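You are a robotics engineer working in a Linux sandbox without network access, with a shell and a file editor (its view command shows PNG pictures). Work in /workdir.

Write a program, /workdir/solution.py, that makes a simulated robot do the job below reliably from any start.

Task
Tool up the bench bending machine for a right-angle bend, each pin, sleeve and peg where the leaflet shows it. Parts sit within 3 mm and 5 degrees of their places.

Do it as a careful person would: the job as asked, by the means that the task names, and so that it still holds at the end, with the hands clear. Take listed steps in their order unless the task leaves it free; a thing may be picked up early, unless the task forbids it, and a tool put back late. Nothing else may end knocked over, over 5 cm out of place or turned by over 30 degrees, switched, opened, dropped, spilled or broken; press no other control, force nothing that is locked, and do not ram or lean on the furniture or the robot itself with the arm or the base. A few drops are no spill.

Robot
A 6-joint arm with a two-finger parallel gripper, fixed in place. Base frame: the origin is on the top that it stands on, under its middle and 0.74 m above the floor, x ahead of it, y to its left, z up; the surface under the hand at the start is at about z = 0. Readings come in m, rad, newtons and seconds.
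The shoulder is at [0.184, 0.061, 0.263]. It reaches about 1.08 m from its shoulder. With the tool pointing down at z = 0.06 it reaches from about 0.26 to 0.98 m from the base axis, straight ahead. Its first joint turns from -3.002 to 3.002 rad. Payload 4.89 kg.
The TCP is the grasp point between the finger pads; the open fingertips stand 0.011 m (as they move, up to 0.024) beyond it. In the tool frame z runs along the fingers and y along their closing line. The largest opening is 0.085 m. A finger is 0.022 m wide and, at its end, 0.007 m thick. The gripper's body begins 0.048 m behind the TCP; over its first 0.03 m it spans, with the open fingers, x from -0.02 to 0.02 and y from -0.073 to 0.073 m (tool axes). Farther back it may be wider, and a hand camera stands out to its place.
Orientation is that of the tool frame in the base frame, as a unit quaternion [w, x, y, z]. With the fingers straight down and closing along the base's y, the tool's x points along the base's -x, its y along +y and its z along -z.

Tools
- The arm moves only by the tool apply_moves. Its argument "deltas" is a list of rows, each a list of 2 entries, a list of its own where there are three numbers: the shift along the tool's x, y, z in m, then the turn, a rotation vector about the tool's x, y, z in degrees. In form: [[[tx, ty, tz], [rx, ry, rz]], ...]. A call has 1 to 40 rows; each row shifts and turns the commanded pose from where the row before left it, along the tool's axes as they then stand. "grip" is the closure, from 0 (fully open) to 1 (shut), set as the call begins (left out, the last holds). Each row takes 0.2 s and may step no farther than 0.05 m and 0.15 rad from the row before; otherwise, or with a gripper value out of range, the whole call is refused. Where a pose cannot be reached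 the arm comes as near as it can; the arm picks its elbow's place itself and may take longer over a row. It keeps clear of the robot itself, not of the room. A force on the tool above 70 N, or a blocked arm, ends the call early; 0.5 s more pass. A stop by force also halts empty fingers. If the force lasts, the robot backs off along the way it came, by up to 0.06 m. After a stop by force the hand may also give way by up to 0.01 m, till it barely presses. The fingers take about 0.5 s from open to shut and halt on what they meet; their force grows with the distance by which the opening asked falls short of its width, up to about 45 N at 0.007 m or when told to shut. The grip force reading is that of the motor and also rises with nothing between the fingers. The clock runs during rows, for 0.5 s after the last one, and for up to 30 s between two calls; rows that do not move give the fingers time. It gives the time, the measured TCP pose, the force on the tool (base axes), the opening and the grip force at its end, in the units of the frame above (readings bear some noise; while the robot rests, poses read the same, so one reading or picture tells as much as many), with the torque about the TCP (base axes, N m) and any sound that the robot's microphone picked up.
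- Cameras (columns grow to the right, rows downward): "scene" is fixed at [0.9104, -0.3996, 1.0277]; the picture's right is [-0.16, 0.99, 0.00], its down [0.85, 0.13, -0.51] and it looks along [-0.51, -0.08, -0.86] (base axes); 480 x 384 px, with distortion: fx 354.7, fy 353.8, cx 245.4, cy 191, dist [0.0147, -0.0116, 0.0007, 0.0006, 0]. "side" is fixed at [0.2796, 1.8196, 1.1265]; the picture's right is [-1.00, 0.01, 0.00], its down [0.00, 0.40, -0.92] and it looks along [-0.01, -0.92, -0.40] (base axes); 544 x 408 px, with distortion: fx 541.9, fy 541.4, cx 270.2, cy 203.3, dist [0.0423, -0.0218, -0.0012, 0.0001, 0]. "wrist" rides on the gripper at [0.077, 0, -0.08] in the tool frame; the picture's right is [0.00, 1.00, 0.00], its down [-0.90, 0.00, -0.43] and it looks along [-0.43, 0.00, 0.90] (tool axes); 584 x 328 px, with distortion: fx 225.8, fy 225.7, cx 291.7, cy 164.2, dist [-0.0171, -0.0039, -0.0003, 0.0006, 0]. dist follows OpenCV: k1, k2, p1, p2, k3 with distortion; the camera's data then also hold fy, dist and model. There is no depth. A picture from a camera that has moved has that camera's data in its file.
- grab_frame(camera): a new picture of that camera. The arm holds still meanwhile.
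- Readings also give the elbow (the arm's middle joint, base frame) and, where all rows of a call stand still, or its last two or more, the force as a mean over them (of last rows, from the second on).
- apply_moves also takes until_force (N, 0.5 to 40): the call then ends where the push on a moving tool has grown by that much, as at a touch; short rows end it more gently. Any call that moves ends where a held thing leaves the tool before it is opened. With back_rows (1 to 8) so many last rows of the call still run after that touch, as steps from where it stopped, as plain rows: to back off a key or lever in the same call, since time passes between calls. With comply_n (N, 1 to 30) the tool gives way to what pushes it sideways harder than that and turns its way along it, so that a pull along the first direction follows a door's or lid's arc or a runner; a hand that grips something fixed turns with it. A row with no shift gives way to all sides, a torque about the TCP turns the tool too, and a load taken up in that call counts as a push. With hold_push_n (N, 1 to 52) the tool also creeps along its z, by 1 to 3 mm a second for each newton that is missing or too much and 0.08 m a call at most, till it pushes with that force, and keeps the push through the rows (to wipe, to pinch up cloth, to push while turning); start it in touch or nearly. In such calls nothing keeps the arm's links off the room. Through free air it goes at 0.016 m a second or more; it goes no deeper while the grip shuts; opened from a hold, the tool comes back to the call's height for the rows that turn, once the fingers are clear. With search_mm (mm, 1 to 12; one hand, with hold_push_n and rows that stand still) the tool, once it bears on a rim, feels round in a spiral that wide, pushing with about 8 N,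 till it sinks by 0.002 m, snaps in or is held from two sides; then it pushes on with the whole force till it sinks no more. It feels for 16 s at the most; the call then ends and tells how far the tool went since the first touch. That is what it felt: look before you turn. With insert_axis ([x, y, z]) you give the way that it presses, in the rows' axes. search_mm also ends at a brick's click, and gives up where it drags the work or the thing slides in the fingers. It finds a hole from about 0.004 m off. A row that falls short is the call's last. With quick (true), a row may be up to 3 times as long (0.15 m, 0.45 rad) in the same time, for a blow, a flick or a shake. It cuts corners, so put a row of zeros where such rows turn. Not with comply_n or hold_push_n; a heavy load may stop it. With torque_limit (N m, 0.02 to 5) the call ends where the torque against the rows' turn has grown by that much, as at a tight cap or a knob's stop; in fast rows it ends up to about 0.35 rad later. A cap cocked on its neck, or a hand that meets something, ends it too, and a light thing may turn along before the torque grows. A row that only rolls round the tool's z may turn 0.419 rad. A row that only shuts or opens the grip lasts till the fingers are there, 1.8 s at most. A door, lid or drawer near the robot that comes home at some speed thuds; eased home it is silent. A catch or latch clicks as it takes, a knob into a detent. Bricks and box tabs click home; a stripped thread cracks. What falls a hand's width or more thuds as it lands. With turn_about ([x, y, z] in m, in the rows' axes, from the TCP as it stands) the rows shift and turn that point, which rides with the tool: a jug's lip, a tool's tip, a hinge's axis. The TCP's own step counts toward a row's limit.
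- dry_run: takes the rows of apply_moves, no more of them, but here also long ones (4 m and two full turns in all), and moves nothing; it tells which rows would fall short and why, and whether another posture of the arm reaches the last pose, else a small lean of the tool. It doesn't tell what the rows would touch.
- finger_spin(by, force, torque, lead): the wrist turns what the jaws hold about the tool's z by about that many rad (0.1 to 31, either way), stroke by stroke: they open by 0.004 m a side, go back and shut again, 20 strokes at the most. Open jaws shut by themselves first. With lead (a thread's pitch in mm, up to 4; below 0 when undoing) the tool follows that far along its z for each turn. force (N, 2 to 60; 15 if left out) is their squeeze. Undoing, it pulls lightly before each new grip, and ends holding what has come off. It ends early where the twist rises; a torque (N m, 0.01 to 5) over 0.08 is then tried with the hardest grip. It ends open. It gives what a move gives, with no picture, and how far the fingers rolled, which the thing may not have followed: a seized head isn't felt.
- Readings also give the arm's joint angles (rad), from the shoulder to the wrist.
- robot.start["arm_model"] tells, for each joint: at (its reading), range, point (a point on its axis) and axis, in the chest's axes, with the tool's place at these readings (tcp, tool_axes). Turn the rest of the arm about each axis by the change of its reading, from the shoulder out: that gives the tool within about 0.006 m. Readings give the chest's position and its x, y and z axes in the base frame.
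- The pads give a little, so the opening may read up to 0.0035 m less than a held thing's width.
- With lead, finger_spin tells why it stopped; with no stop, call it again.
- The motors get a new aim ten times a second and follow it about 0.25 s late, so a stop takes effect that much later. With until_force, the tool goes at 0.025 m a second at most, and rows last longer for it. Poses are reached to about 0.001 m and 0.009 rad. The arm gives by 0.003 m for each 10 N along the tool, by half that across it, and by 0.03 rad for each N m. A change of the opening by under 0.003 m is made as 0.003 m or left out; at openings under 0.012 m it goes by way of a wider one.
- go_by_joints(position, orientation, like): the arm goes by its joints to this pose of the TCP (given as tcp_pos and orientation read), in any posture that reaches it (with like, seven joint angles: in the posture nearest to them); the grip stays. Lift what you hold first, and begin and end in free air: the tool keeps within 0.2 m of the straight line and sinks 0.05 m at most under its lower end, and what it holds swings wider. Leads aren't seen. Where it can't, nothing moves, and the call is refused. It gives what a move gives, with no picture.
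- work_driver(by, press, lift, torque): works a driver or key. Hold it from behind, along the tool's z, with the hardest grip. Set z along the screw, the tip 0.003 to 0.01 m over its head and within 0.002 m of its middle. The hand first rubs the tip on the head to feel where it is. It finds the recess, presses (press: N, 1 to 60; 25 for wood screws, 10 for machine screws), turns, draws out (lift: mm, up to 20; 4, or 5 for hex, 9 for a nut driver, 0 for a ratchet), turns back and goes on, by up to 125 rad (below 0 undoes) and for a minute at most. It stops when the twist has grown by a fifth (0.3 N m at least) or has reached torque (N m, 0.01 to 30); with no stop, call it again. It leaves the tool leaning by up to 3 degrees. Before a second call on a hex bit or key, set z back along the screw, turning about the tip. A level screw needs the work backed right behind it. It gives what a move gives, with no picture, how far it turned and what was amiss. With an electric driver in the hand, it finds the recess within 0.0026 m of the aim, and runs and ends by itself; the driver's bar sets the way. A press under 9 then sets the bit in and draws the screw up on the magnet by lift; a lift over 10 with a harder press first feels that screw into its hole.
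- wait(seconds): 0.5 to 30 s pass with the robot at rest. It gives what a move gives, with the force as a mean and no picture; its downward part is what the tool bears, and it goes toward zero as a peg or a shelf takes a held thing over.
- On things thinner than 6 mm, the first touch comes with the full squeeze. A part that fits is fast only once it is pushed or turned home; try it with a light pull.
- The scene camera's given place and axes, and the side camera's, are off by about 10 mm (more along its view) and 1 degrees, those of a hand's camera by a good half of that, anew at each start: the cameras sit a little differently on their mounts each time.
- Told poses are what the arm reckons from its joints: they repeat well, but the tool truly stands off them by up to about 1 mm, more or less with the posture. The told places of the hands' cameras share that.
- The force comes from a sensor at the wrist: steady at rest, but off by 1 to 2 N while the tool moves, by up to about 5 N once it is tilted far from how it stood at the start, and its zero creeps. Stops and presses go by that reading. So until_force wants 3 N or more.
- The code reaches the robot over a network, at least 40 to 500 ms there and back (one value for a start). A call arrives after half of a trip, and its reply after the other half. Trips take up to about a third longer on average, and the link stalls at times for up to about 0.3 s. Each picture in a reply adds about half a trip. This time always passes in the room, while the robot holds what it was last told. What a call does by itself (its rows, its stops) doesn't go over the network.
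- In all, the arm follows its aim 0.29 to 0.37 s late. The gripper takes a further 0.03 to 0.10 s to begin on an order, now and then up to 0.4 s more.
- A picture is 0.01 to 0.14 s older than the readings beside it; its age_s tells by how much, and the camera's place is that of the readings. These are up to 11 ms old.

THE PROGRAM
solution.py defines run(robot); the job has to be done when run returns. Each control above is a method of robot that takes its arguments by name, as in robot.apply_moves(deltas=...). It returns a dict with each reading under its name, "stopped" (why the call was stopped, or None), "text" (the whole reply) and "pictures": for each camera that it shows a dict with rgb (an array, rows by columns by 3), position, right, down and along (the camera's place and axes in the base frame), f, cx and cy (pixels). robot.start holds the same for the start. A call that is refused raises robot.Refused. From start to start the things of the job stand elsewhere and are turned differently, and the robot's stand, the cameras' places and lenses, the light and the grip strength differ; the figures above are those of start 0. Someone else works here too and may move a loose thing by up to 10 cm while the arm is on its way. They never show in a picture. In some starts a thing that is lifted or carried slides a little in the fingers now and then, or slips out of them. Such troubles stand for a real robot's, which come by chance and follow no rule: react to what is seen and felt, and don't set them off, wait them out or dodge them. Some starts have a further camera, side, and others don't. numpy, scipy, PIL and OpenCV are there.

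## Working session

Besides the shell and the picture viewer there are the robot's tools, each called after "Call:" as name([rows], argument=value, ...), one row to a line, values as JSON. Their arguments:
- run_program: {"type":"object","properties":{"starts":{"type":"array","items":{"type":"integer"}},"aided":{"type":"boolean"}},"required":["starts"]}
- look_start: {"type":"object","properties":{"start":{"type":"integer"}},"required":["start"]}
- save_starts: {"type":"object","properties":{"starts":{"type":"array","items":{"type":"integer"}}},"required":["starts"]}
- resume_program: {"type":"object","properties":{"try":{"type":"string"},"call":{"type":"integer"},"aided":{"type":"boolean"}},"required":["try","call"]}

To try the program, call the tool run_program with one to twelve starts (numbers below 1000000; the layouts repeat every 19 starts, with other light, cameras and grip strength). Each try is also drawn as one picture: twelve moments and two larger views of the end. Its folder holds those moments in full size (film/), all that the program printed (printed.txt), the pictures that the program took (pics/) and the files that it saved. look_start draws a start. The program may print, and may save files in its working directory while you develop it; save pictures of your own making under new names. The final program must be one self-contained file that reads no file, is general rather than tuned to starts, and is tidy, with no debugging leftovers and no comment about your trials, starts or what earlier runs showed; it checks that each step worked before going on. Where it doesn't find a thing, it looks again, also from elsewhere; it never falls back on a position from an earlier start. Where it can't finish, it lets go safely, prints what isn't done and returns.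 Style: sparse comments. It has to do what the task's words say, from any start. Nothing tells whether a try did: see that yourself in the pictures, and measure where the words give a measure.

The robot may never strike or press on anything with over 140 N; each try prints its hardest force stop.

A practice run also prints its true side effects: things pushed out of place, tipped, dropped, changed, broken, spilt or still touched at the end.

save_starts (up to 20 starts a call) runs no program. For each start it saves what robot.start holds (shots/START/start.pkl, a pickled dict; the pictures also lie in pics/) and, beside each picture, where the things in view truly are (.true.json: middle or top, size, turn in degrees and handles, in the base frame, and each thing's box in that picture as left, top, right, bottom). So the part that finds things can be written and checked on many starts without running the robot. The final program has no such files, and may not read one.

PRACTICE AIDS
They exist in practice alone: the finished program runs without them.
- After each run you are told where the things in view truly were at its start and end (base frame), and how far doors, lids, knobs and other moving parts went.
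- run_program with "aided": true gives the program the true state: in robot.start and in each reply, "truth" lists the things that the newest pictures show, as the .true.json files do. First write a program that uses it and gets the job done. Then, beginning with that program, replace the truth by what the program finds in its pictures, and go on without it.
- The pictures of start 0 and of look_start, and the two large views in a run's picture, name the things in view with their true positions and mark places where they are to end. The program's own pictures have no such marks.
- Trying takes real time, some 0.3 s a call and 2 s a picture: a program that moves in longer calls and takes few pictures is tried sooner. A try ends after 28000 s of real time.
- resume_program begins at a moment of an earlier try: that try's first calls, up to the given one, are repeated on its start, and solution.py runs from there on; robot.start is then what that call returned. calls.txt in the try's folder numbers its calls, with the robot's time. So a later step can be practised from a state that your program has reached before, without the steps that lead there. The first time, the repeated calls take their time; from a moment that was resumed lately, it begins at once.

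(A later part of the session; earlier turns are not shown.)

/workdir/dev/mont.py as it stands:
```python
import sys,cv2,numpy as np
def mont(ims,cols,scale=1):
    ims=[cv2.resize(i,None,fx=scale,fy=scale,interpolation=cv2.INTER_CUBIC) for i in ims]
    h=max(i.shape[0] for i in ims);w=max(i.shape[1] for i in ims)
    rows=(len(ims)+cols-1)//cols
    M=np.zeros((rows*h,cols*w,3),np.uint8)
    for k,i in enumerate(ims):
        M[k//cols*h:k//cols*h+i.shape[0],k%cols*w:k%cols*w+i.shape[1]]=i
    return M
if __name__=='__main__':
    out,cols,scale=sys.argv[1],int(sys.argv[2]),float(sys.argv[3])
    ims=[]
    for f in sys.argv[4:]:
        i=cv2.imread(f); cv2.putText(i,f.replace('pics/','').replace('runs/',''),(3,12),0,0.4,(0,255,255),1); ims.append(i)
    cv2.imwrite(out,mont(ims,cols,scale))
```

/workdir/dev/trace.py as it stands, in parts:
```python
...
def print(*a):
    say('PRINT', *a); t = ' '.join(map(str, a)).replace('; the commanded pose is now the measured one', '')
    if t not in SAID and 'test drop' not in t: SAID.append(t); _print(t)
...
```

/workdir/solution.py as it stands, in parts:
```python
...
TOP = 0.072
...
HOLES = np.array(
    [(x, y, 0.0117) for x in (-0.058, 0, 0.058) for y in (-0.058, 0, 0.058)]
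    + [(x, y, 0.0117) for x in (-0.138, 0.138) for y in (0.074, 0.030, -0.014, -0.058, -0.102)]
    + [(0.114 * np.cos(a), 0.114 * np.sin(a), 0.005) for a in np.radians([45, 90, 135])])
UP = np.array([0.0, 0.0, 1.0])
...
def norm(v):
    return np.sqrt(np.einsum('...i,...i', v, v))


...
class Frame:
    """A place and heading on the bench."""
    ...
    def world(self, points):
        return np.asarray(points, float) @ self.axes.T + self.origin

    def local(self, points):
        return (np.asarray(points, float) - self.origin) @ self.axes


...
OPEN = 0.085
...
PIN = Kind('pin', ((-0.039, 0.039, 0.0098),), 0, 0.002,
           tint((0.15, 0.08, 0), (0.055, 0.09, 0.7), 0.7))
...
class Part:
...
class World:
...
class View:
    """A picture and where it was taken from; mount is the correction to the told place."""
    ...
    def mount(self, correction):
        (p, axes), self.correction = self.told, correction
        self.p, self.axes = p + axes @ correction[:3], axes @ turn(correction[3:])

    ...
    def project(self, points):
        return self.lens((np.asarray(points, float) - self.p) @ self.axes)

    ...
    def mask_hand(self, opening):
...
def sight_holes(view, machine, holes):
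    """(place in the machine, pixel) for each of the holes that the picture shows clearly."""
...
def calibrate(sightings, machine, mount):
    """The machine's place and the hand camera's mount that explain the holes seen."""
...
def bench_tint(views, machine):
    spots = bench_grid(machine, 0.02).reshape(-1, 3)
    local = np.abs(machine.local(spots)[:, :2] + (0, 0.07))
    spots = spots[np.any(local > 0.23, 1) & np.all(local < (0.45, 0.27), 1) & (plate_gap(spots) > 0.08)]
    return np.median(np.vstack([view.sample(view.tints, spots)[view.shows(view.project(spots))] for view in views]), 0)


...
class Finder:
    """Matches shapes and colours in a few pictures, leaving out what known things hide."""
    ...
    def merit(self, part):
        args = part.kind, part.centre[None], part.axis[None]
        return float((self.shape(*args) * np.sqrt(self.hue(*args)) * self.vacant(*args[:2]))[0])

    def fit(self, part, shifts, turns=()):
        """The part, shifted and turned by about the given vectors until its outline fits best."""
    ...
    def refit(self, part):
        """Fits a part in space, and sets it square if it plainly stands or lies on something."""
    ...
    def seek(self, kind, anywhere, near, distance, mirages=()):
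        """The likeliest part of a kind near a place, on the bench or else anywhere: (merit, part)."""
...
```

```bash
cd /workdir && cat src/40_parts.py
```

```text
# ---------------------------------------------------------------- finding things

WOOD = tint((0.37, -0.14, 0), (0.04, 0.04, 0.5))
PAPER = tint((0.16, 0.13, 0.45), (0.05, 0.06, 0.35), 1)
BARE = tint((0, 0, 0), (0.035, 0.04, 1))


def bench_grid(machine, step):
    (x0, y0), (x1, y1) = BENCH
    return machine.world(planar(np.arange(x0, x1, step), np.arange(y0, y1, step)[:, None], 0))


def bench_tint(views, machine):
    spots = bench_grid(machine, 0.02).reshape(-1, 3)
    local = np.abs(machine.local(spots)[:, :2] + (0, 0.07))
    spots = spots[np.any(local > 0.23, 1) & np.all(local < (0.45, 0.27), 1) & (plate_gap(spots) > 0.08)]
    return np.median(np.vstack([view.sample(view.tints, spots)[view.shows(view.project(spots))] for view in views]), 0)


def outline(kind, centres, axes, eye, count):
    """Strokes along the rims and flanks of parts: points, directions, which face the eye, which are rims."""
    along = np.einsum('ni,ni->n', eye - centres, axes)[:, None]
    off = eye - centres - along * axes + 1e-9
    out, toward = norm(off)[:, None], unit(off)
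    rows = []
    for low, high, radius in kind.stack:
        flank = np.arccos(np.minimum(radius / out, 1))
        angles = np.linspace(0, 2 * np.pi, round(count * np.sqrt(radius / 0.02)), endpoint=False)[None] + 0.1
        for end, sign in ((low, -1), (high, 1)):
            fillet = kind.fillet * (abs(end) == kind.stack[-1][1]) * min(radius / 0.007, 1)
            flat, steep = out * np.cos(angles) - radius, (along - end) * sign
            slope = np.where(flat * steep < 0, np.arctan2(np.abs(flat), np.abs(steep)), np.pi / 4)
            if kind is not PEG:
                slope = np.pi / 2 * ((steep > 0) | (slope > np.pi / 4))
            rows.append((radius - fillet * (1 - np.cos(slope)), angles, end - sign * fillet * (1 - np.sin(slope)),
                         1, (flat > 0) | (steep > 0.2 * out)))
            if kind.bore:
                rows.append((kind.bore, angles[:, ::2], end, 1, steep > 0.4 * out))
        heights = np.linspace(low, high, 3 + int(count * (high - low) / 0.12))[None, 1:-1]
        rows += [(radius, side * flank, heights, 0, out > radius) for side in (1, -1)]
    radius, angle, height, rim, seen = (np.hstack(column)
                                        for column in zip(*[np.broadcast_arrays(*row) for row in rows]))
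    cos, sin = np.cos(angle), np.sin(angle)
    for low, high, wider in kind.stack[1:]:
        share = np.clip((low - height) / (along - height), 0, 1)
        behind = np.hypot(radius * cos * (1 - share) + out * share, radius * sin * (1 - share)) < wider - 0.0005
        seen &= ~(behind & (height < low + 1e-6) & (along > low))
    basis = np.stack([toward, np.cross(axes, toward), axes], 1)
    points = centres[:, None] + planar(radius * cos, radius * sin, height) @ basis
    return points, planar(-sin * rim, cos * rim, 1 - rim) @ basis, seen, rim


def skin(kind, centres, axes, eye):
    """Points of parts that show their colour."""
    low, high, radius = kind.stack[-1]
    if kind is PIN:
        return centres[:, None] + np.linspace(low + 0.004, high - 0.004, 4)[:, None] * axes[:, None]
    toward = unit(np.cross(axes, eye - centres + 1e-9))
    ring = np.stack([toward, -toward, np.cross(toward, axes), np.cross(axes, toward)], 1)
    if kind is PEG:
        return (centres + 0.012 * axes)[:, None] + 0.007 * ring
    end = np.clip(np.einsum('ni,ni->n', unit(eye - centres), axes) * 3, -1, 1) * (high - 0.002)
    return (centres + end[:, None] * axes)[:, None] + (radius + kind.bore) / 2 * ring


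def resting_poses(kind, spots, leaning, floor):
    """Ways for a part to stand, lie or lean over the spots: centres and axes."""
    half, radius = kind.stack[-1][1:]
    axes = [UP] + [-UP] * (kind is PEG)
    for slope in (0, 0.4, 0.9, -0.6)[:1 + leaning * (2 + (kind is PEG))]:
        headings = np.arange(0, 6.28 if slope or kind is PEG else 3.14,
                             np.pi / (12 if kind is PIN and not slope else 6))
        axes += list(planar(np.cos(headings) * np.cos(slope), np.sin(headings) * np.cos(slope), np.sin(slope)))
    axes, spots = np.tile(axes, (len(spots), 1)), np.repeat(spots, len(axes), 0)
    line = np.linspace(-half, half, 5)[:, None] * axes[:, None]
    ground = floor(spots[:, None] + 0.9 * line * (axes[:, None, 2:] != 0))
    centres = spots + ((ground - line[..., 2]).max(1) + radius * norm(axes[:, :2]))[:, None] * UP
    upright = np.abs(axes[:, 2]) > 0.99
    propped = upright | (axes[:, 2] == 0) | (np.ptp(ground, axis=1) > 0.008) | (kind is PEG)
    sunk = upright & (ground[:, 2] > (0.1 if kind.bore else 0.02))
    return (np.vstack([centres[propped], centres[sunk] - (0.048 if kind.bore else 0.025) * UP]),
            np.vstack([axes[propped], axes[sunk]]))


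def climb(score, start, spread, rng, rounds, count):
    """Random search that narrows in on the best scoring values."""
    best, shape = np.array(start, float), np.diag(np.square(spread))
    for _ in range(rounds):
        tries = best + np.r_[[0 * best], rng.normal(size=(count, len(best))) @ np.linalg.cholesky(shape).T]
        elite = tries[np.argsort(-score(tries))[:count // 8]]
        weights = 0.7 ** np.arange(len(elite))
        best = np.average(elite, 0, weights)
        shape = 0.25 * shape + 0.75 * (elite - best).T * weights @ (elite - best) / weights.sum()
    return best


class Finder:
    """Matches shapes and colours in a few pictures, leaving out what known things hide."""

    def __init__(self, views, world, bench):
        self.views, self.world, self.rng = views, world, np.random.default_rng(0)
        self.colours, self.edges = [], []
        for view in views:
            size = view.size // 3
            depth = world.march(view.p, view.rays(size)).reshape(size[::-1]).astype(np.float32)
            depth = cv2.resize(depth, view.size.tolist()) * view.usable
            self.colours.append(np.dstack([view.tints - np.float32(bench), depth]))
            self.edges.append([np.dstack([field, depth]) for field in view.edges])

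    def likeness(self, k, points, colour):
        """How like the colour the points look in picture k, and which of them it shows."""
        view = self.views[k]
        pixels = view.project(points)
        values = pick_pixels(self.colours[k], pixels)
        return (colour(values[..., :3], pick_pixels(view.rgb, pixels)[..., 1] > 232),
                norm(points - view.p) < values[..., 3] + 0.005)

    def colour(self, points_for, colour):
        """Likeness at the points, averaged over the pictures that show them, and how many do."""
        total, count = 0, 0
        for k, view in enumerate(self.views):
            like, shown = self.likeness(k, points_for(view.p), colour)
            total, count = total + shown * like, count + shown
        return total / (count + 0.05), count

    def red_overlap(self, centres, axes):
        """How well the red patch in the pictures coincides with the head and collar of pegs, from 0 to 1."""
        def shadow(low, high, radius):
            beyond = np.abs(u - ((low + high) / 2 - 0.012) * sin) - (high - low) / 2 * sin
            return (np.abs(v) < radius) & (beyond < np.abs(cos) * np.sqrt(np.abs(radius ** 2 - v ** 2)))

        u, v, _ = rot(Z, 0.4) @ grid((0, 0), 0.021, 0.003, 0).reshape(-1, 3).T
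        heads, sums = centres + 0.012 * axes, np.zeros((2, len(centres)))
        for k, view in enumerate(self.views):
            n = np.flatnonzero(view.shows(view.project(heads)))
            sight = heads[n] - view.p
            across = unit(np.cross(sight, axes[n]) + 1e-9)
            ahead = np.cross(across, unit(sight))
            sin, cos = (np.einsum('ni,ni->n', way, axes[n])[:, None] for way in (ahead, unit(sight)))
            tip, shank = (shadow(-0.024, end, 0.004) & (cos > 0) for end in (-0.008, -0.002))
            inside = (shadow(-0.002, 0.0235, 0.008) | shadow(0.0065, 0.02, 0.0108)) & ~tip
            red, shown = self.likeness(
                k, heads[n, None] + u[:, None] * ahead[:, None] + v[:, None] * across[:, None], redness)
            sums[:, n] += np.sum([red * inside, np.maximum(red, inside & shown)] * (tip | ~shank), 2) / norm(sight) ** 2
        return sums[0] / (sums[1] + 1)

    def strokes(self, strokes_for, centres, sharp, margin=0.6):
        """How well outlines lie on edges, from 0 to 1; their rims have to fit as well as the rest."""
        sums, full = np.zeros((4, len(centres))), np.full(len(centres), 1e-9)
        for view, fields in zip(self.views, self.edges):
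            k = np.flatnonzero(np.all(np.abs(view.project(centres) / view.size - 0.5) < margin, 1))
            points, directions, seen, rim = strokes_for(k, view.p)
            local, pointing = (points - view.p) @ view.axes, directions @ view.axes
            dx, dy = np.moveaxis(pointing[..., :2] * local[..., 2:] - local[..., :2] * pointing[..., 2:], -1, 0)
            values, far, length = pick_pixels(fields[sharp], view.lens(local)), norm(local), np.hypot(dx, dy) + 1e-9
            weight = seen * length / (far + 0.05) ** 3
            full[k] = np.maximum(full[k], weight.sum(1))
            weight *= far < values[..., 2] + 0.005
            fit = weight * (values[..., 0] * (dy * dy - dx * dx) - values[..., 1] * 2 * dx * dy) / length ** 2
            sums[:, k] += fit.sum(1), weight.sum(1), (fit * rim).sum(1), (weight * rim).sum(1)
        whole, rims = sums[0] / (sums[1] + 0.25 * full), sums[2] / (sums[3] + 0.12 * full)
        return np.minimum(whole, 0.3 * whole + 0.8 * rims)

    def shape(self, kind, centres, axes, sharp=1, count=24):
        fit = self.strokes(lambda k, eye: outline(kind, centres[k], axes[k], eye, count), centres, sharp)
        return (fit + 0.15) * (self.red_overlap(centres, axes) / 0.9) ** 3 if kind is PEG else fit

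    def hue(self, kind, centres, axes):
        like, count = self.colour(lambda eye: skin(kind, centres, axes, eye), kind.colour)
        return (like * count).sum(1) / (count.sum(1) + 0.01)

    def vacant(self, kind, centres):
        gaps = [part.gap(centres) for part in self.world.parts if not (kind.bore and part.kind is PIN)]
        return np.min(gaps + [np.ones(len(centres))], 0) > 0.005

    def merit(self, part):
        args = part.kind, part.centre[None], part.axis[None]
        return float((self.shape(*args) * np.sqrt(self.hue(*args)) * self.vacant(*args[:2]))[0])

    def fit(self, part, shifts, turns=()):
        """The part, shifted and turned by about the given vectors until its outline fits best."""
        shifts, turns = np.reshape(shifts, (-1, 3)), np.reshape(turns, (-1, 3))

        def posed(x):
            return (part.centre + x[:, :len(shifts)] @ shifts,
                    unit(part.axis + np.cross(x[:, len(shifts):] @ turns, part.axis)))

        x = np.zeros(len(shifts) + len(turns))
        for sharp, spread in ((0, 1), (1, 0.25)):
            x = climb(lambda x: self.shape(part.kind, *posed(x), sharp, 16 + 12 * sharp) - 0.004 * norm(x) ** 2,
                      x, spread + 0 * x, self.rng, 3 + len(x), 16 * len(x) + 16)
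        centres, axes = posed(x[None])
        return Part(part.kind, centres[0], axes[0])

    def refit(self, part):
        """Fits a part in space, and sets it square if it plainly stands or lies on something."""
        side = unit(np.cross(part.axis, [0.02, 0.01, 1]))
        part = self.fit(part, 0.003 * np.eye(3), 0.12 * np.array([side, np.cross(side, part.axis)]))
        level = abs(part.axis[2]) < 0.5
        axis = unit(part.axis * ([1, 1, 0] if level else UP))
        floors = [0]
        for top, holes, gap in ((HOLDER[1][2], (0.004, 0.006), self.world.holder_gap),
                                (TOP, (TOP - HOLE_DEPTH, TOP - 0.022), self.world.machine_gap)):
            if gap(part.centre * [1, 1, 0] + 0.02 * UP) < 0.003:
                floors += [top] + list(holes) * (not level and not part.kind.bore)
        merit = (0.8 if part.kind.bore else 0.9) * self.merit(part) * self.world.bears(part)
        options = [((1 if part.kind is not PEG else 0.65 if axis[2] < 0 else 0.9) * merit, part)]
        for off in np.array(floors) + (part.radius if level else part.half) - part.centre[2]:
            if axis @ part.axis > 0.96 and abs(off) < 0.006:
                plain = self.fit(Part(part.kind, part.centre + off * UP, axis),
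                                 0.002 * np.eye(3)[:2], [0.06 * UP] * int(level))
                options.append((self.merit(plain), plain))
        best, part = best_of(options)
        return max(best, merit), part

    def seek(self, kind, anywhere, near, distance, mirages=()):
        """The likeliest part of a kind near a place, on the bench or else anywhere: (merit, part)."""
        world, step = self.world, 0.004
        spots = bench_grid(world.machine, step)
        floor = np.float32(world.height(spots))
        half = kind.stack[-1][1]
        cores = [spots + (floor + height)[..., None] * UP for height in (0.01, min(2 * half - 0.008, 0.04))]
        bare, count = np.min([self.colour(lambda eye: core, BARE) for core in cores], 0)
        like = np.max([self.colour(lambda eye: core, kind.colour)[0] for core in cores], 0)
        good = cv2.dilate(like * (bare < 0.7) * (count > 0), np.ones((1, 1) if kind is PIN else (7, 7))) > 0.3
        good &= ((floor < (0.125 if anywhere else 0.035)) & (norm((spots - near)[..., :2]) < distance)
                 & (plate_gap(spots) > 0))
        if world.leaflet:
            good &= world.leaflet_gap(spots) > 0
        centres, axes = resting_poses(
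            kind, spots[good], anywhere,
            lambda at: pick_pixels(floor, (world.machine.local(at)[..., :2] - BENCH[0]) / step))
        scores = np.sqrt(self.hue(kind, centres, axes)) * self.vacant(kind, centres)
        for mirage in mirages:
            scores *= ((mirage.kind is not kind) | (norm(centres - mirage.centre) > 0.02)
                       | (np.abs(axes @ mirage.axis) < 0.8))
        centres, axes, scores, found = centres[scores > 0.55], axes[scores > 0.55], scores[scores > 0.55], []
        for first in range(0, len(scores), 2000):
            chunk = slice(first, first + 2000)
            scores[chunk] *= self.shape(kind, centres[chunk], axes[chunk], 0, 10)
        enough = max((0.4 if kind is PEG else 0.7) * scores.max(initial=0), 0.1)
        while len(found) < 5 and scores.max(initial=0) > enough:
            k = np.argmax(scores)
            found.append(self.refit(Part(kind, centres[k], axes[k])))
            scores[(norm(centres - centres[k]) < 0.025) & (axes @ axes[k] > 0.6)] = -1
        return best_of(found)

    def in_hand(self, part, ahead, doubt):
        """A held part as it is seen: where it was gripped, slid down, or, less likely, slid aside."""
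        def shifted(shifts):
            centres = part.centre + shifts.reshape(-1, 3)
            args = part.kind, centres, np.tile(part.axis, (len(centres), 1))
            return Part(part.kind, centres[np.argmax(self.shape(*args, 0) * np.sqrt(self.hue(*args)))], part.axis)

        drops = np.arange(-0.032, 0.002, 0.001)[:, None] * UP
        options = [(1, self.fit(part, 0.0004 * ahead)), (0.92, self.fit(shifted(drops), 0.001 * UP)),
                   (0.95 if doubt else 0.68,
                    self.fit(shifted(drops + np.arange(-15, 16)[:, None, None] * 0.0015 * ahead),
                             [0.001 * ahead, 0.001 * UP]))]
        return best_of([(0.08, part)] + [(odds * self.merit(seen), seen) for odds, seen in options])[1]

    def shows(self, part):
        _, count = self.colour(lambda eye: skin(part.kind, part.centre[None], part.axis[None], eye), part.kind.colour)
        return np.mean(count > 0) > 0.7

    def misses(self, part, faint):
        """Whether the pictures show the place of a part, and next to nothing of it there."""
        return self.shows(part) and self.merit(self.fit(part, 0.002 * np.eye(3)[:2])) < faint

    def frame(self, start, corners, spread=0.004):
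        """Fits the closed line through the corners to edges: (merit, frame)."""
        ends = np.roll(corners, 1, 0)
        line, ways = string_of(corners, ends, 14)[:, 1:-1].reshape(-1, 3), np.repeat(unit(ends - corners), 12, 0)

        def score(x, sharp):
            points, directions = placed(x, line), placed(x * [0, 0, 1], ways)
            return self.strokes(lambda k, eye: (points[k], directions[k], 1, 1), points[:, 0], sharp, np.inf)

        best = climb(lambda x: score(x, 0), start, (spread, spread, 0.04), self.rng, 6, 160)
        best = climb(lambda x: score(x, 1), best, (0.001, 0.001, 0.01), self.rng, 5, 60)
        return score(best[None], 1)[0], Frame(*best)

    def patches(self, poses, inner, outer, colour, count):
        """Yields poses in which a colour covers the inner points and not the outer ones."""
        def share(points):
            like, shown = self.colour(lambda eye: points, colour)
            return ((like - 0.4) * (shown > 0)).mean(1)

        def score(x):
            return share(placed(x, inner)) - share(placed(x, outer))

        scores = np.concatenate([score(chunk) for chunk in np.array_split(poses, 20)])
        for _ in range(count):
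            start = poses[np.argmax(scores)]
            scores[norm((poses - start) * [1, 1, 0.2]) < 0.05] = -1
            best = climb(score, start, (0.015, 0.015, 0.1), self.rng, 7, 80)
            if score(best[None])[0] > 0.25:
                yield best

    def holder(self):
        spots = bench_grid(self.world.machine, 0.01).reshape(-1, 3)
        spots = spots[self.colour(lambda eye: spots + HOLDER[1][2] * UP, WOOD)[0] > 0.4]
        if len(spots) < 20:
            return best_of([])
        top = np.array([(-1, -1, 1), (1, -1, 1), (1, 1, 1), (-1, 1, 1)]) * HOLDER[1]
        ring = string_of(top, np.roll(top, 1, 0), 5)[:, 1:].reshape(-1, 3)
        poses = self.patches(np.vstack([spots + yaw * UP for yaw in np.arange(6) * np.pi / 12]),
                             np.vstack([ring * [k, k, 1] for k in (0.3, 0.85)]), ring * [1.3, 1.3, 1], WOOD, 2)
        return best_of([self.frame(pose + yaw * UP, top) for pose in poses for yaw in (0, np.pi / 2)])

    def leaflet(self):
        def face(x, slope):
            return planar(x, np.multiply(slope, 0.5), np.multiply(slope, 0.866)).reshape(-1, 3)

        machine, rows = self.world.machine, [[0.01], [0.05], [0.1], [0.15], [0.22]]
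        spots = bench_grid(machine, 0.025).reshape(-1, 3)
        poses = np.vstack([spots + (machine.yaw + yaw) * UP for yaw in np.arange(-3, 4) * 0.2])
        outer = np.vstack([face([-0.235, -0.22, 0.22, 0.235], rows), planar(np.linspace(-0.2, 0.2, 8), -0.012, 0)])
        poses = self.patches(poses, face([-0.203, -0.19, -0.1, 0, 0.1, 0.19, 0.203], rows), outer, PAPER, 6)
        corners = face([-0.21, 0.21, 0.21, -0.21], [0.002, 0.002, 0.297, 0.297])
        return best_of([self.frame(pose, corners, 0.007) for pose in poses])


def best_of(options):
    return max(options, key=lambda option: option[0], default=(0, None))


def placed(poses, points):
    """The points as they lie in each of the frames (x, y, yaw)."""
    return points @ np.swapaxes(rot(Z, poses[:, 2]), 1, 2) + (poses * [1, 1, 0])[:, None]
```

```bash
cd /workdir && cat src/30_camera.py; ls dev
```

```text
# ---------------------------------------------------------------- pictures

CAMERA_PLACE = np.array([0.077, 0.0, -0.08])
CAMERA_AXES = np.array([[0, 1, 0], unit([-0.903, 0, -0.43]), unit([-0.43, 0, 0.903])]).T


class View:
    """A picture and where it was taken from; mount is the correction to the told place."""

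    def __init__(self, picture):
        self.rgb = np.asarray(picture['rgb'])
        self.size = np.array(self.rgb.shape[1::-1])
        u, _, v = np.linalg.svd(np.array([picture['right'], picture['down'], picture['along']], float).T)
        self.told = np.array(picture['position'], float), u @ v
        self.focal = np.array([picture['f'], picture.get('fy', picture['f'])])
        self.middle = np.array([picture['cx'], picture['cy']])
        self.dist = np.array(picture.get('dist', np.zeros(5)), float)
        self.usable = np.ones(self.rgb.shape[:2], np.uint8)
        self.mount(np.zeros(6))

    @cached_property
    def tints(self):
        red, green, blue = cv2.split(np.log(cv2.GaussianBlur(self.rgb.astype(np.float32), (0, 0), 0.7) + 10))
        return cv2.merge([red - green, blue - green, (red + green + blue) / 3])

    @cached_property
    def edges(self):
        """Doubled direction of the edges, whatever their contrast: a broad field and a sharp one."""
        gx, gy = (cv2.Sobel(self.tints, cv2.CV_32F, k, 1 - k) for k in (1, 0))
        noise = np.maximum(np.median(np.hypot(gx, gy)[::3, ::3], (0, 1)), 0.02) * np.float32([1, 1, 1.3])
        gx, gy = gx / noise, gy / noise
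        tensor = cv2.merge([(gx * gx - gy * gy).sum(2), (2 * gx * gy).sum(2), (gx * gx + gy * gy).sum(2)])
        broad = cv2.GaussianBlur(tensor, (0, 0), 1)
        ridge = cv2.dilate(tensor[..., 2], np.ones((3, 3))) + cv2.blur(tensor[..., 2], (7, 7)) / 4
        return broad[..., :2] / (broad[..., 2:] + 12), tensor[..., :2] / (ridge[..., None] + 20)

    def mount(self, correction):
        (p, axes), self.correction = self.told, correction
        self.p, self.axes = p + axes @ correction[:3], axes @ turn(correction[3:])

    def lens(self, local):
        """Pixels of points given in the camera's axes."""
        x, y = np.moveaxis(local[..., :2] / np.maximum(local[..., 2:], 1e-4), -1, 0)
        k1, k2, p1, p2, k3 = self.dist
        r2 = np.minimum(x * x + y * y, 2.5)
        gain = 1 + r2 * (k1 + r2 * (k2 + r2 * k3))
        bent = np.stack([x * gain + 2 * p1 * x * y + p2 * (r2 + 2 * x * x),
                         y * gain + 2 * p2 * x * y + p1 * (r2 + 2 * y * y)], -1)
        return bent * self.focal + self.middle

    def project(self, points):
        return self.lens((np.asarray(points, float) - self.p) @ self.axes)

    def shows(self, pixels):
        u, v = np.moveaxis(np.clip(np.rint(pixels), 0, self.size - 1).astype(int), -1, 0)
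        return (self.usable[v, u] > 0) & np.all((pixels > 1) & (pixels < self.size - 2), -1)

    def mask_hand(self, opening):
        balls = hand_balls(opening)
        local = ((balls[:, :3] - CAMERA_PLACE) @ CAMERA_AXES - self.correction[:3]) @ turn(self.correction[3:])
        rim = unit(np.array(list(itertools.product((-1, 0.01, 1), repeat=3))))
        self.usable[:] = 1
        for side, (low, high) in itertools.product((1, -1), ((-0.025, 1), (-0.045, -0.005), (-0.08, -0.025))):
            pick = (balls[:, 1] * side > 0) & (balls[:, 2] > low) & (balls[:, 2] < high)
            outline = self.lens(local[pick, None] + rim * (balls[pick, 3] + 0.002)[:, None, None])
            cv2.fillConvexPoly(self.usable, cv2.convexHull(np.int32(np.clip(outline, -2e3, 2e3)).reshape(-1, 2)), 0)

    def mask_arm(self, q):
        centres, radii = body_balls(q)
        local = (centres - self.p) @ self.axes
        ahead = local[:, 2] > np.maximum(radii, 0.5 * norm(local))
        for pixel, size in zip(self.lens(local[ahead]),
                               (radii * norm(local) / local[:, 2] ** 2)[ahead] * self.focal[0]):
            cv2.circle(self.usable, np.int32(pixel).tolist(), int(size), 0, -1)

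    def rays(self, size):
        u, v = np.meshgrid(*[(np.arange(n) + 0.5) * full / n - 0.5 for n, full in zip(size, self.size)])
        flat = cv2.undistortPoints((np.dstack([u, v]).reshape(-1, 1, 2) - self.middle) / self.focal,
                                   np.eye(3), self.dist)
        return unit(planar(flat[:, 0, 0], flat[:, 0, 1], 1)) @ self.axes.T

    def sample(self, image, points):
        return pick_pixels(image, self.project(points))


def pick_pixels(image, pixels):
    """The image's values between its pixels; zero outside of it."""
    flat = pixels.reshape(-1, 2).astype(np.float32)
    padded = np.concatenate([flat, np.zeros((1000 - len(flat) % 1000, 2), np.float32)]).reshape(-1, 1000, 2)
    values = cv2.remap(image, padded, None, cv2.INTER_LINEAR)
    return values.reshape(-1, *image.shape[2:])[:len(flat)].reshape(pixels.shape[:-1] + image.shape[2:])


def grid(centre, span, step, z):
    ticks = np.arange(-span, span + step / 2, step)
    return planar(centre[0] + ticks, centre[1] + ticks[:, None], z)


def machine_drawing(step):
    x, y = np.meshgrid(np.arange(-0.16, 0.1601, 0.001), np.arange(-0.13, 0.1301, 0.001))
    image = np.full(x.shape + (3,), (205, 160, 90), np.float32)
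    image[np.abs(x) > 0.117] = 125, 110, 98
    image[np.hypot(x, y) < 0.1015] = 30, 25, 20
    image[np.hypot(x, y) < 0.0995] = 165, 145, 122
    for hx, hy, radius in HOLES:
        image[np.hypot(x - hx, y - hy) < radius] = 35, 33, 32
    for lx, ly in ((-0.098, 0.102), (0.024, 0.119), (0.098, 0.102)):
        image[(np.abs(x - lx) < 0.014) & (np.abs(y - ly) < 0.007)] = 215, 210, 205
    return cv2.resize(image, (round(0.32 / step), round(0.26 / step)), interpolation=cv2.INTER_AREA)


def warmth_and_detail(image):
    image = image.astype(np.float32) + 8
    light = np.log(image.sum(2))
    return (cv2.GaussianBlur((image[..., 0] - image[..., 2]) / image.sum(2), (0, 0), 0.7),
            cv2.GaussianBlur(light, (0, 0), 0.7) - cv2.GaussianBlur(light, (0, 0), 3.5))


def match_machine(view, centre, span, step, yaws):
    """Best match of the machine's top in a picture: (score, frame)."""
    points = grid(centre, span, step, TOP)
    n = len(points)
    flat = view.sample(view.rgb, points)
    flat[~view.shows(view.project(points))] = np.median(view.rgb, (0, 1))
    grain = np.random.default_rng(0).normal(0, 0.002, (n, n)).astype(np.float32)
    pairs = list(zip(warmth_and_detail(flat), warmth_and_detail(machine_drawing(step))))
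    best = (-1, None)
    for yaw in yaws:
        spin = cv2.getRotationMatrix2D((n / 2, n / 2), np.degrees(yaw), 1)
        scores = sum(cv2.matchTemplate(cv2.warpAffine(seen, spin, (n, n)) + grain, drawn, cv2.TM_CCOEFF_NORMED)
                     for seen, drawn in pairs) / 2
        _, score, _, corner = cv2.minMaxLoc(scores)
        if score > best[0]:
            middle = np.array(corner) + (np.array(pairs[0][1].shape[::-1]) - 1) / 2
            x, y = cv2.invertAffineTransform(spin) @ np.r_[middle, 1] * step + points[0, 0, :2]
            best = score, Frame(x, y, yaw)
    return best


def find_hole(view, light, centre, radius, span=0.004):
    """Middle of a dark hole in the machine's top near centre, from its rim; None if unclear."""
    angles = np.linspace(0, 2 * np.pi, 36, endpoint=False)
    spokes, rows = planar(np.cos(angles), np.sin(angles), 0), np.arange(36)
    basis = np.c_[spokes[:, :2], np.ones(36)]
    for _ in range(3):
        steps = radius + np.linspace(-min(span, radius), span, 41)
        pixels = view.project(centre + spokes[:, None] * steps[:, None])
        if not view.shows(pixels).all():
            return None
        slope = np.gradient(map_coordinates(light, [pixels[..., 1], pixels[..., 0]], order=3, prefilter=False), axis=1)
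        peak = np.clip(slope.argmax(1), 1, 39)
        a, b, c = (slope[rows, peak + k] for k in (-1, 0, 1))
        rim = steps[peak] + np.clip(0.5 * (a - c) / (a - 2 * b + c - 1e-12), -1, 1) * (steps[1] - steps[0])
        weight = np.ones(36)
        for _ in range(5):
            fit = np.linalg.lstsq(basis * weight[:, None], rim * weight, rcond=None)[0]
            miss = rim - basis @ fit
            weight = 1 / np.sqrt(1 + (miss / 0.0003) ** 2)
        centre, span = centre + [fit[0], fit[1], 0], 0.003
    if np.percentile(np.abs(miss), 85) < 0.0005 and abs(fit[2] - radius) < 0.0012:
        return centre


def sight_holes(view, machine, holes):
    """(place in the machine, pixel) for each of the holes that the picture shows clearly."""
    light = (view.rgb[..., :2].mean(2, dtype=np.float32) / 255) ** 2.2
    local = planar(holes[:, 0], holes[:, 1], TOP)
    places = machine.world(local)
    fair = view.shows(view.project(places)) & (norm(places - view.p) < 0.55) & (unit(view.p - places)[:, 2] > 0.6)
    if fair.sum() < 4:
        return []
    angles = np.linspace(0, 2 * np.pi, 12, endpoint=False)
    rims = planar(np.cos(angles), np.sin(angles), 0) * holes[fair, 2, None, None]
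    shifts = grid((0, 0), 0.018, 0.0015, 0).reshape(-1, 1, 3)
    inner, outer = (view.sample(np.sqrt(light), (places[fair, None] + k * rims).reshape(-1, 3) + shifts)
                    for k in (0.7, 1.3))
    shift = shifts[np.argmax((outer - inner).sum(1)), 0]
    found = [(at, find_hole(view, light, place + shift, radius))
             for at, place, radius in zip(local[fair], places[fair], holes[fair, 2])]
    return [(at, view.project(centre)) for at, centre in found if centre is not None]


def calibrate(sightings, machine, mount):
    """The machine's place and the hand camera's mount that explain the holes seen."""
    def misses(x):
        frame, out = Frame(*x[6:9]), [x[:3] / 0.03, x[3:6] / 0.06, x[9:] / 0.002]
        for view, holes, pixels in sightings:
            view.mount(x[:6])
            out.append((view.project(frame.world(holes) + x[9] * UP) - pixels).ravel())
        return np.concatenate(out)

    fit = least_squares(misses, np.r_[mount, machine.origin[:2], machine.yaw, 0],
                        x_scale=0.001, loss='soft_l1', f_scale=0.3)
    return Frame(*fit.x[6:9]), fit.x[:6]


anywhere.py
base.py
blind.py
build.sh
cam.py
col.py
cover.py
drops.py
ed.py
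end.py
feas.py
findm.py
fit.py
fit2.py
fit3.py
geo.py
grips.py
kin.py
leafs.py
lib.py
merits.py
mont.py
moved.py
pegs.py
plans.py
probe.py
recal.py
show.py
t_aided.py
t_survey.py
tilts.py
trace.py
x1.py
x2.py
x3.py
x4.py
x5.py
x6.py
x7.py
x8.py
```

```bash
cd /workdir && P=runs/036_start70020/pics; python3 dev/mont.py tmp/proud.png 3 1 $P/{156,159,161,164,175,177,179,190,193,195,310,312}_wrist.png; cat $P/159_wrist.json
```

```text
{"position": [0.3257, -0.5926, 0.2519], "right": [0.2046, -0.9786, 0.021], "down": [-0.8819, -0.175, 0.4377], "along": [-0.4247, -0.1082, -0.8988], "f": 225.8, "cx": 291.7, "cy": 164.2, "fy": 225.7, "dist": [-0.0171, -0.0039, -0.0003, 0.0006, 0], "model": "radial", "age_s": 0.041}
```

View /workdir/tmp/proud.png

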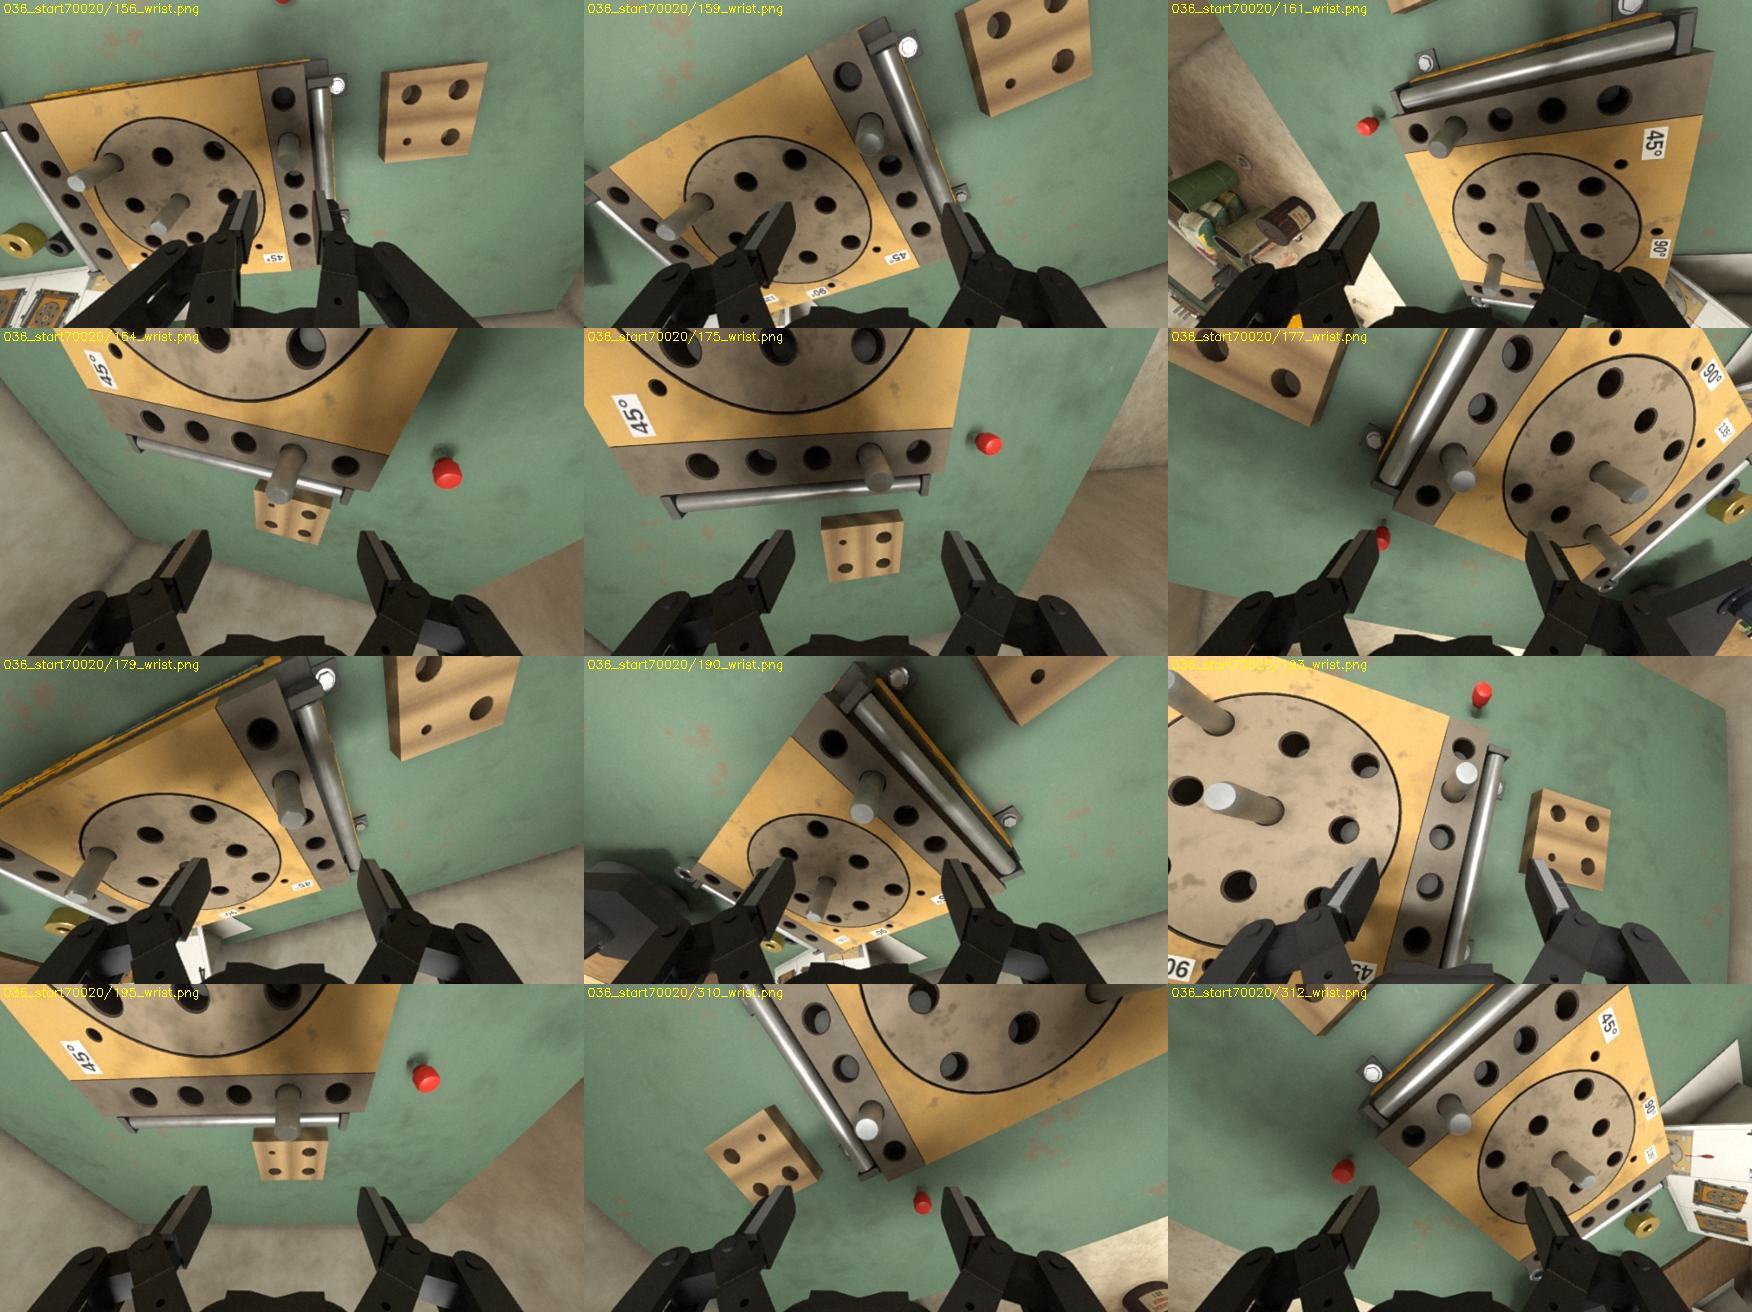

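```bash
cd /workdir && cat > dev/proud.py <<'E'
import sys,json,glob,cv2,numpy as np
sys.path.insert(0,'/workdir')
from solution import *
np.set_printoptions(precision=4,suppress=True)
P='runs/036_start70020/pics/'
def load(n):
    d=json.load(open(P+'%03d_wrist.json'%n)); d['rgb']=cv2.imread(P+'%03d_wrist.png'%n)[...,::-1].copy()
    v=View(d); v.mask_hand(OPEN); return v
c=np.array([0.147,-0.528]); l=np.array([0.276,-0.604])
yaw=np.arctan2(*(l-c)[::-1])-np.arctan2(-0.058,-0.138)
m=Frame(*c,yaw); mount=np.zeros(6); S=[]
sv=[load(n) for n in (4,6,9,11,14,16,19,22,24,27,31,34,37,39,42)]
for v in sv:
    v.mount(mount); f=sight_holes(v,m,HOLES)
    if len(f)>=4:
        S.append((v,*map(np.array,zip(*f)))); m,mount=calibrate(S,m,mount)
for v in sv: v.mount(mount)
print(m.origin,m.yaw,mount)
bench=bench_tint(sv[1:12],m)
w=World(m); w.ceiling=0
w.parts=[Part(PIN,m.world([0,0,.081])),Part(PIN,m.world([.058,-.058,.081]))]
part=Part(PIN,m.world([-.138,-.058,.081]))
def show(t,merit,p): print('  ',t,'%.2f'%merit, p and ((m.local(p.centre)-[-.138,-.058,.081])*1000).round(1), p and p.axis.round(3))
for g in [(156,),(159,161,164),(175,177,179),(190,193,195),(217,),(220,223,225),(236,238,240),(251,253,255),(277,),(280,282,284),(295,297,299),(310,312,314)]:
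    vs=[load(n) for n in g]
    for v in vs: v.mount(mount)
    F=Finder(vs,w,bench); print(g,'nominal %.2f'%F.merit(part))
    if len(g)==1:
        s=F.fit(part,0.002*np.eye(3)); show('fit',F.merit(s),s); continue
    show('refit',*F.refit(part)); show('seek',*F.seek(PIN,True,part.centre,0.05))
E
python3 dev/proud.py
```

```text
[ 0.1464 -0.5299  0.    ] 2.2080403700291 [ 0.006  -0.0001 -0.0166 -0.0018 -0.0098 -0.006 ]
(156,) nominal 0.02
   fit 0.21 [-0.8 -2.9 -1.2] [0. 0. 1.]
(159, 161, 164) nominal 0.07
   refit 0.30 [-1.1 -3.4 -0. ] [ 0. -0.  1.]
   seek 0.30 [-1.1 -3.4 -0. ] [ 0. -0.  1.]
(175, 177, 179) nominal 0.12
   refit 0.29 [-0.8 -3.1 -0. ] [ 0. -0.  1.]
   seek 0.29 [-0.8 -3.1 -0. ] [ 0. -0.  1.]
(190, 193, 195) nominal 0.08
   refit 0.33 [-0.9 -3.4 -0. ] [0. 0. 1.]
   seek 0.33 [-1.  -3.4 -0. ] [0. 0. 1.]
(217,) nominal 0.07
   fit 0.22 [-0.3 -3.2  1.6] [0. 0. 1.]
(220, 223, 225) nominal 0.07
   refit 0.31 [-0.5 -3.6 -0. ] [0. 0. 1.]
   seek 0.11 [-31.4  -5.6   2.1] [-0.163 -0.045  0.986]
(236, 238, 240) nominal 0.15
   refit 0.34 [-0.9 -2.9 -0. ] [0. 0. 1.]
   seek 0.34 [-0.9 -2.9 -0. ] [0. 0. 1.]
(251, 253, 255) nominal 0.07
   refit 0.29 [-1.4 -3.4 -0. ] [ 0. -0.  1.]
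   seek 0.29 [-1.4 -3.4 -0. ] [ 0. -0.  1.]
(277,) nominal 0.12
   fit 0.17 [-0.8 -3.3 -1.6] [0. 0. 1.]
(280, 282, 284) nominal 0.12
   refit 0.34 [-0.7 -3.7 -0. ] [0. 0. 1.]
   seek 0.34 [-0.7 -3.7 -0. ] [0. 0. 1.]
(295, 297, 299) nominal 0.08
   refit 0.28 [-0.4 -3.5 -0. ] [0. 0. 1.]
   seek 0.28 [-0.4 -3.5 -0. ] [0. 0. 1.]
(310, 312, 314) nominal 0.13
   refit 0.31 [-0.8 -2.7 -0. ] [ 0. -0.  1.]
   seek 0.31 [-0.8 -2.7 -0. ] [0. 0. 1.]
```

```bash
cd /workdir && cat > dev/proud2.py <<'E'
import sys,json,glob,cv2,numpy as np
sys.path.insert(0,'/workdir')
from solution import *
np.set_printoptions(precision=4,suppress=True)
P='runs/036_start70020/pics/'
def load(n):
    d=json.load(open(P+'%03d_wrist.json'%n)); d['rgb']=cv2.imread(P+'%03d_wrist.png'%n)[...,::-1].copy()
    v=View(d); v.mask_hand(OPEN); v.n=n; v.age=d.get('age_s'); return v
c=np.array([0.147,-0.528]); l=np.array([0.276,-0.604])
yaw=np.arctan2(*(l-c)[::-1])-np.arctan2(-0.058,-0.138)
m=Frame(*c,yaw); mount=np.zeros(6); S=[]
ns=[int(f[-13:-10]) for f in sorted(glob.glob(P+'*wrist.png'))][1:]
for n in ns:
    v=load(n)
    v.mount(mount); f=sight_holes(v,m,HOLES)
    if len(f)>=4:
        S.append((v,*map(np.array,zip(*f))))
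        h,px=S[-1][1:]
        before=(v.project(m.world(h))-px).mean(0)
        if n<200 or n==ns[-1]: m,mount=calibrate(S,m,mount)
        v.mount(mount)
        if n<200 or n==ns[-1]: print(n,len(f),'d%.2f'%norm(v.p-m.origin-TOP*UP),'head %4d'%np.degrees(np.arctan2(*v.axes[1::-1,0])),v.age,before.round(1),(m.origin[:2]*1000).round(1),'%.2f'%np.degrees(m.yaw),(mount*1000).round(1))
E
python3 dev/proud2.py
```

```text
4 15 d0.40 head   66 0.02 [-4.4 -0.3] [ 146.9 -530.6] 126.42 [  2.6   3.1 -18.6   0.4  -1.3  -0.3]
6 21 d0.37 head   41 0.015 [ 0.  -1.1] [ 148.4 -527.8] 127.18 [  5.    0.3 -17.7   0.7   0.2 -15.9]
9 21 d0.35 head  143 0.043 [-1.2  1.7] [ 146.8 -529.8] 126.92 [  4.8   1.7 -17.7   3.2  -5.8 -11. ]
11 22 d0.38 head  150 0.037 [-0.5  1.5] [ 146.1 -530.1] 126.52 [  5.6   1.3 -17.1   2.1  -9.1  -5.1]
14 17 d0.38 head -137 0.039 [0.1 0.4] [ 146.3 -530.1] 126.52 [  5.6   1.1 -17.1   1.1  -9.2  -5.4]
16 11 d0.49 head  -82 0.02 [-0.4  0.4] [ 146.3 -530.2] 126.49 [  6.2   1.  -17.1   0.9 -10.7  -5.7]
19 14 d0.49 head  -24 0.045 [-0.3  0.4] [ 146.4 -530.1] 126.49 [  6.2   1.4 -17.    1.9 -10.8  -6.1]
22 19 d0.38 head   80 0.017 [0.5 0.3] [ 146.2 -530.2] 126.46 [  6.4   1.  -17.1   0.8 -10.9  -5.6]
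24 5 d0.49 head   23 0.028 [0.5 0.6] [ 146.2 -530.2] 126.48 [  6.4   0.9 -17.    0.7 -11.   -6. ]
31 5 d0.46 head -172 0.044 [0.9 0.2] [ 146.2 -530.2] 126.50 [  6.2   0.7 -17.2  -0.  -10.4  -6.1]
34 10 d0.46 head   91 0.024 [-0.3  0.5] [ 146.2 -530.2] 126.50 [  6.1   0.5 -17.3  -0.5 -10.2  -5.9]
37 19 d0.21 head  129 0.027 [-0.5 -0.5] [ 146.2 -530.2] 126.51 [  5.6  -0.6 -17.1  -3.2  -9.2  -5.7]
39 17 d0.23 head -140 0.021 [1.  0.3] [ 146.3 -530. ] 126.51 [  6.2  -0.3 -16.8  -2.4 -10.3  -6.1]
42 8 d0.23 head   28 0.031 [-0.9  1. ] [ 146.4 -529.9] 126.51 [  6.   -0.1 -16.6  -1.8  -9.8  -6. ]
56 14 d0.22 head -100 0.035 [0.8 2.5] [ 146.5 -529.8] 126.52 [  6.1   0.4 -16.5  -0.9 -10.2  -6.2]
65 15 d0.24 head -100 0.016 [0.4 2. ] [ 146.7 -529.8] 126.52 [  6.2   0.7 -16.4  -0.4 -10.4  -6.4]
68 15 d0.19 head  -52 0.032 [-1.4  2.3] [ 147.1 -529.7] 126.58 [  5.9   1.9 -16.6   1.6 -10.1  -7. ]
71 9 d0.20 head -166 0.027 [ 2.  -0.8] [ 147.2 -529.6] 126.55 [  6.2   1.8 -16.8   0.9 -10.7  -7. ]
75 11 d0.19 head  107 0.043 [ 0.1 -3.2] [ 147.3 -529.6] 126.53 [  6.1   1.7 -17.2  -0.1 -10.7  -7.2]
121 13 d0.25 head  -59 0.03 [-1.2  0.2] [ 147.4 -529.6] 126.54 [  6.    1.9 -17.2   0.2 -10.7  -7.3]
128 14 d0.26 head  -59 0.031 [-1.  -0.4] [ 147.5 -529.6] 126.54 [  6.    1.9 -17.2   0.2 -10.7  -7.4]
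131 10 d0.23 head   -1 0.023 [-0.9 -1.2] [ 147.6 -529.6] 126.54 [  5.8   1.8 -17.2  -0.1 -10.5  -7.4]
133 8 d0.23 head   79 0.023 [ 0.1 -2.8] [ 147.6 -529.6] 126.53 [  5.8   1.6 -17.2  -0.6 -10.4  -7.3]
136 9 d0.17 head -158 0.024 [ 1.6 -0.8] [ 147.7 -529.6] 126.49 [  5.9   1.6 -17.4  -0.8 -10.6  -7. ]
146 6 d0.29 head  -59 0.042 [0.6 0.5] [ 147.7 -529.6] 126.52 [  5.9   1.7 -17.4  -0.8 -10.7  -7.4]
156 9 d0.30 head  -60 0.028 [0.2 0. ] [ 147.7 -529.6] 126.53 [  5.9   1.7 -17.4  -0.8 -10.8  -7.6]
159 10 d0.28 head  -78 0.041 [ 0.6 -0.4] [ 147.7 -529.5] 126.55 [  6.    1.7 -17.4  -0.7 -10.9  -7.9]
161 10 d0.29 head -160 0.034 [ 1.4 -0.6] [ 147.8 -529.5] 126.57 [  6.1   1.7 -17.6  -1.  -11.1  -8.2]
164 4 d0.17 head   41 0.013 [-0.7 -2.5] [ 147.8 -529.5] 126.60 [  6.    1.7 -17.7  -1.2 -11.   -8.4]
175 5 d0.19 head   36 0.029 [-0.8 -2.3] [ 147.9 -529.6] 126.64 [  5.9   1.6 -17.8  -1.5 -10.8  -8.7]
177 8 d0.27 head  159 0.035 [ 1.4 -2.2] [ 147.9 -529.6] 126.67 [  5.9   1.5 -17.8  -1.7 -10.7  -9.1]
179 5 d0.28 head  -74 0.018 [ 0.8 -0.7] [ 147.9 -529.6] 126.69 [  6.    1.5 -17.7  -1.6 -10.7  -9.3]
190 7 d0.30 head  -97 0.021 [ 0.8 -0.6] [ 148.  -529.5] 126.71 [  6.    1.5 -17.7  -1.7 -10.8  -9.6]
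193 8 d0.23 head  -40 0.037 [-0.2 -1. ] [ 148.  -529.6] 126.69 [  6.    1.3 -17.6  -2.  -10.7  -9.2]
195 5 d0.18 head   34 0.04 [-0.2 -2.4] [ 148.  -529.6] 126.71 [  5.9   1.3 -17.7  -2.2 -10.6  -9.5]
198 10 d0.24 head   15 0.028 [-0.  -1.2] [ 148.1 -529.6] 126.72 [  6.    1.2 -17.8  -2.3 -10.7  -9.5]
460 15 d0.27 head  -30 0.018 [-0.  -0.9] [ 148.4 -529.4] 126.68 [  5.9   0.7 -17.4  -2.6 -10.5  -8.8]
```

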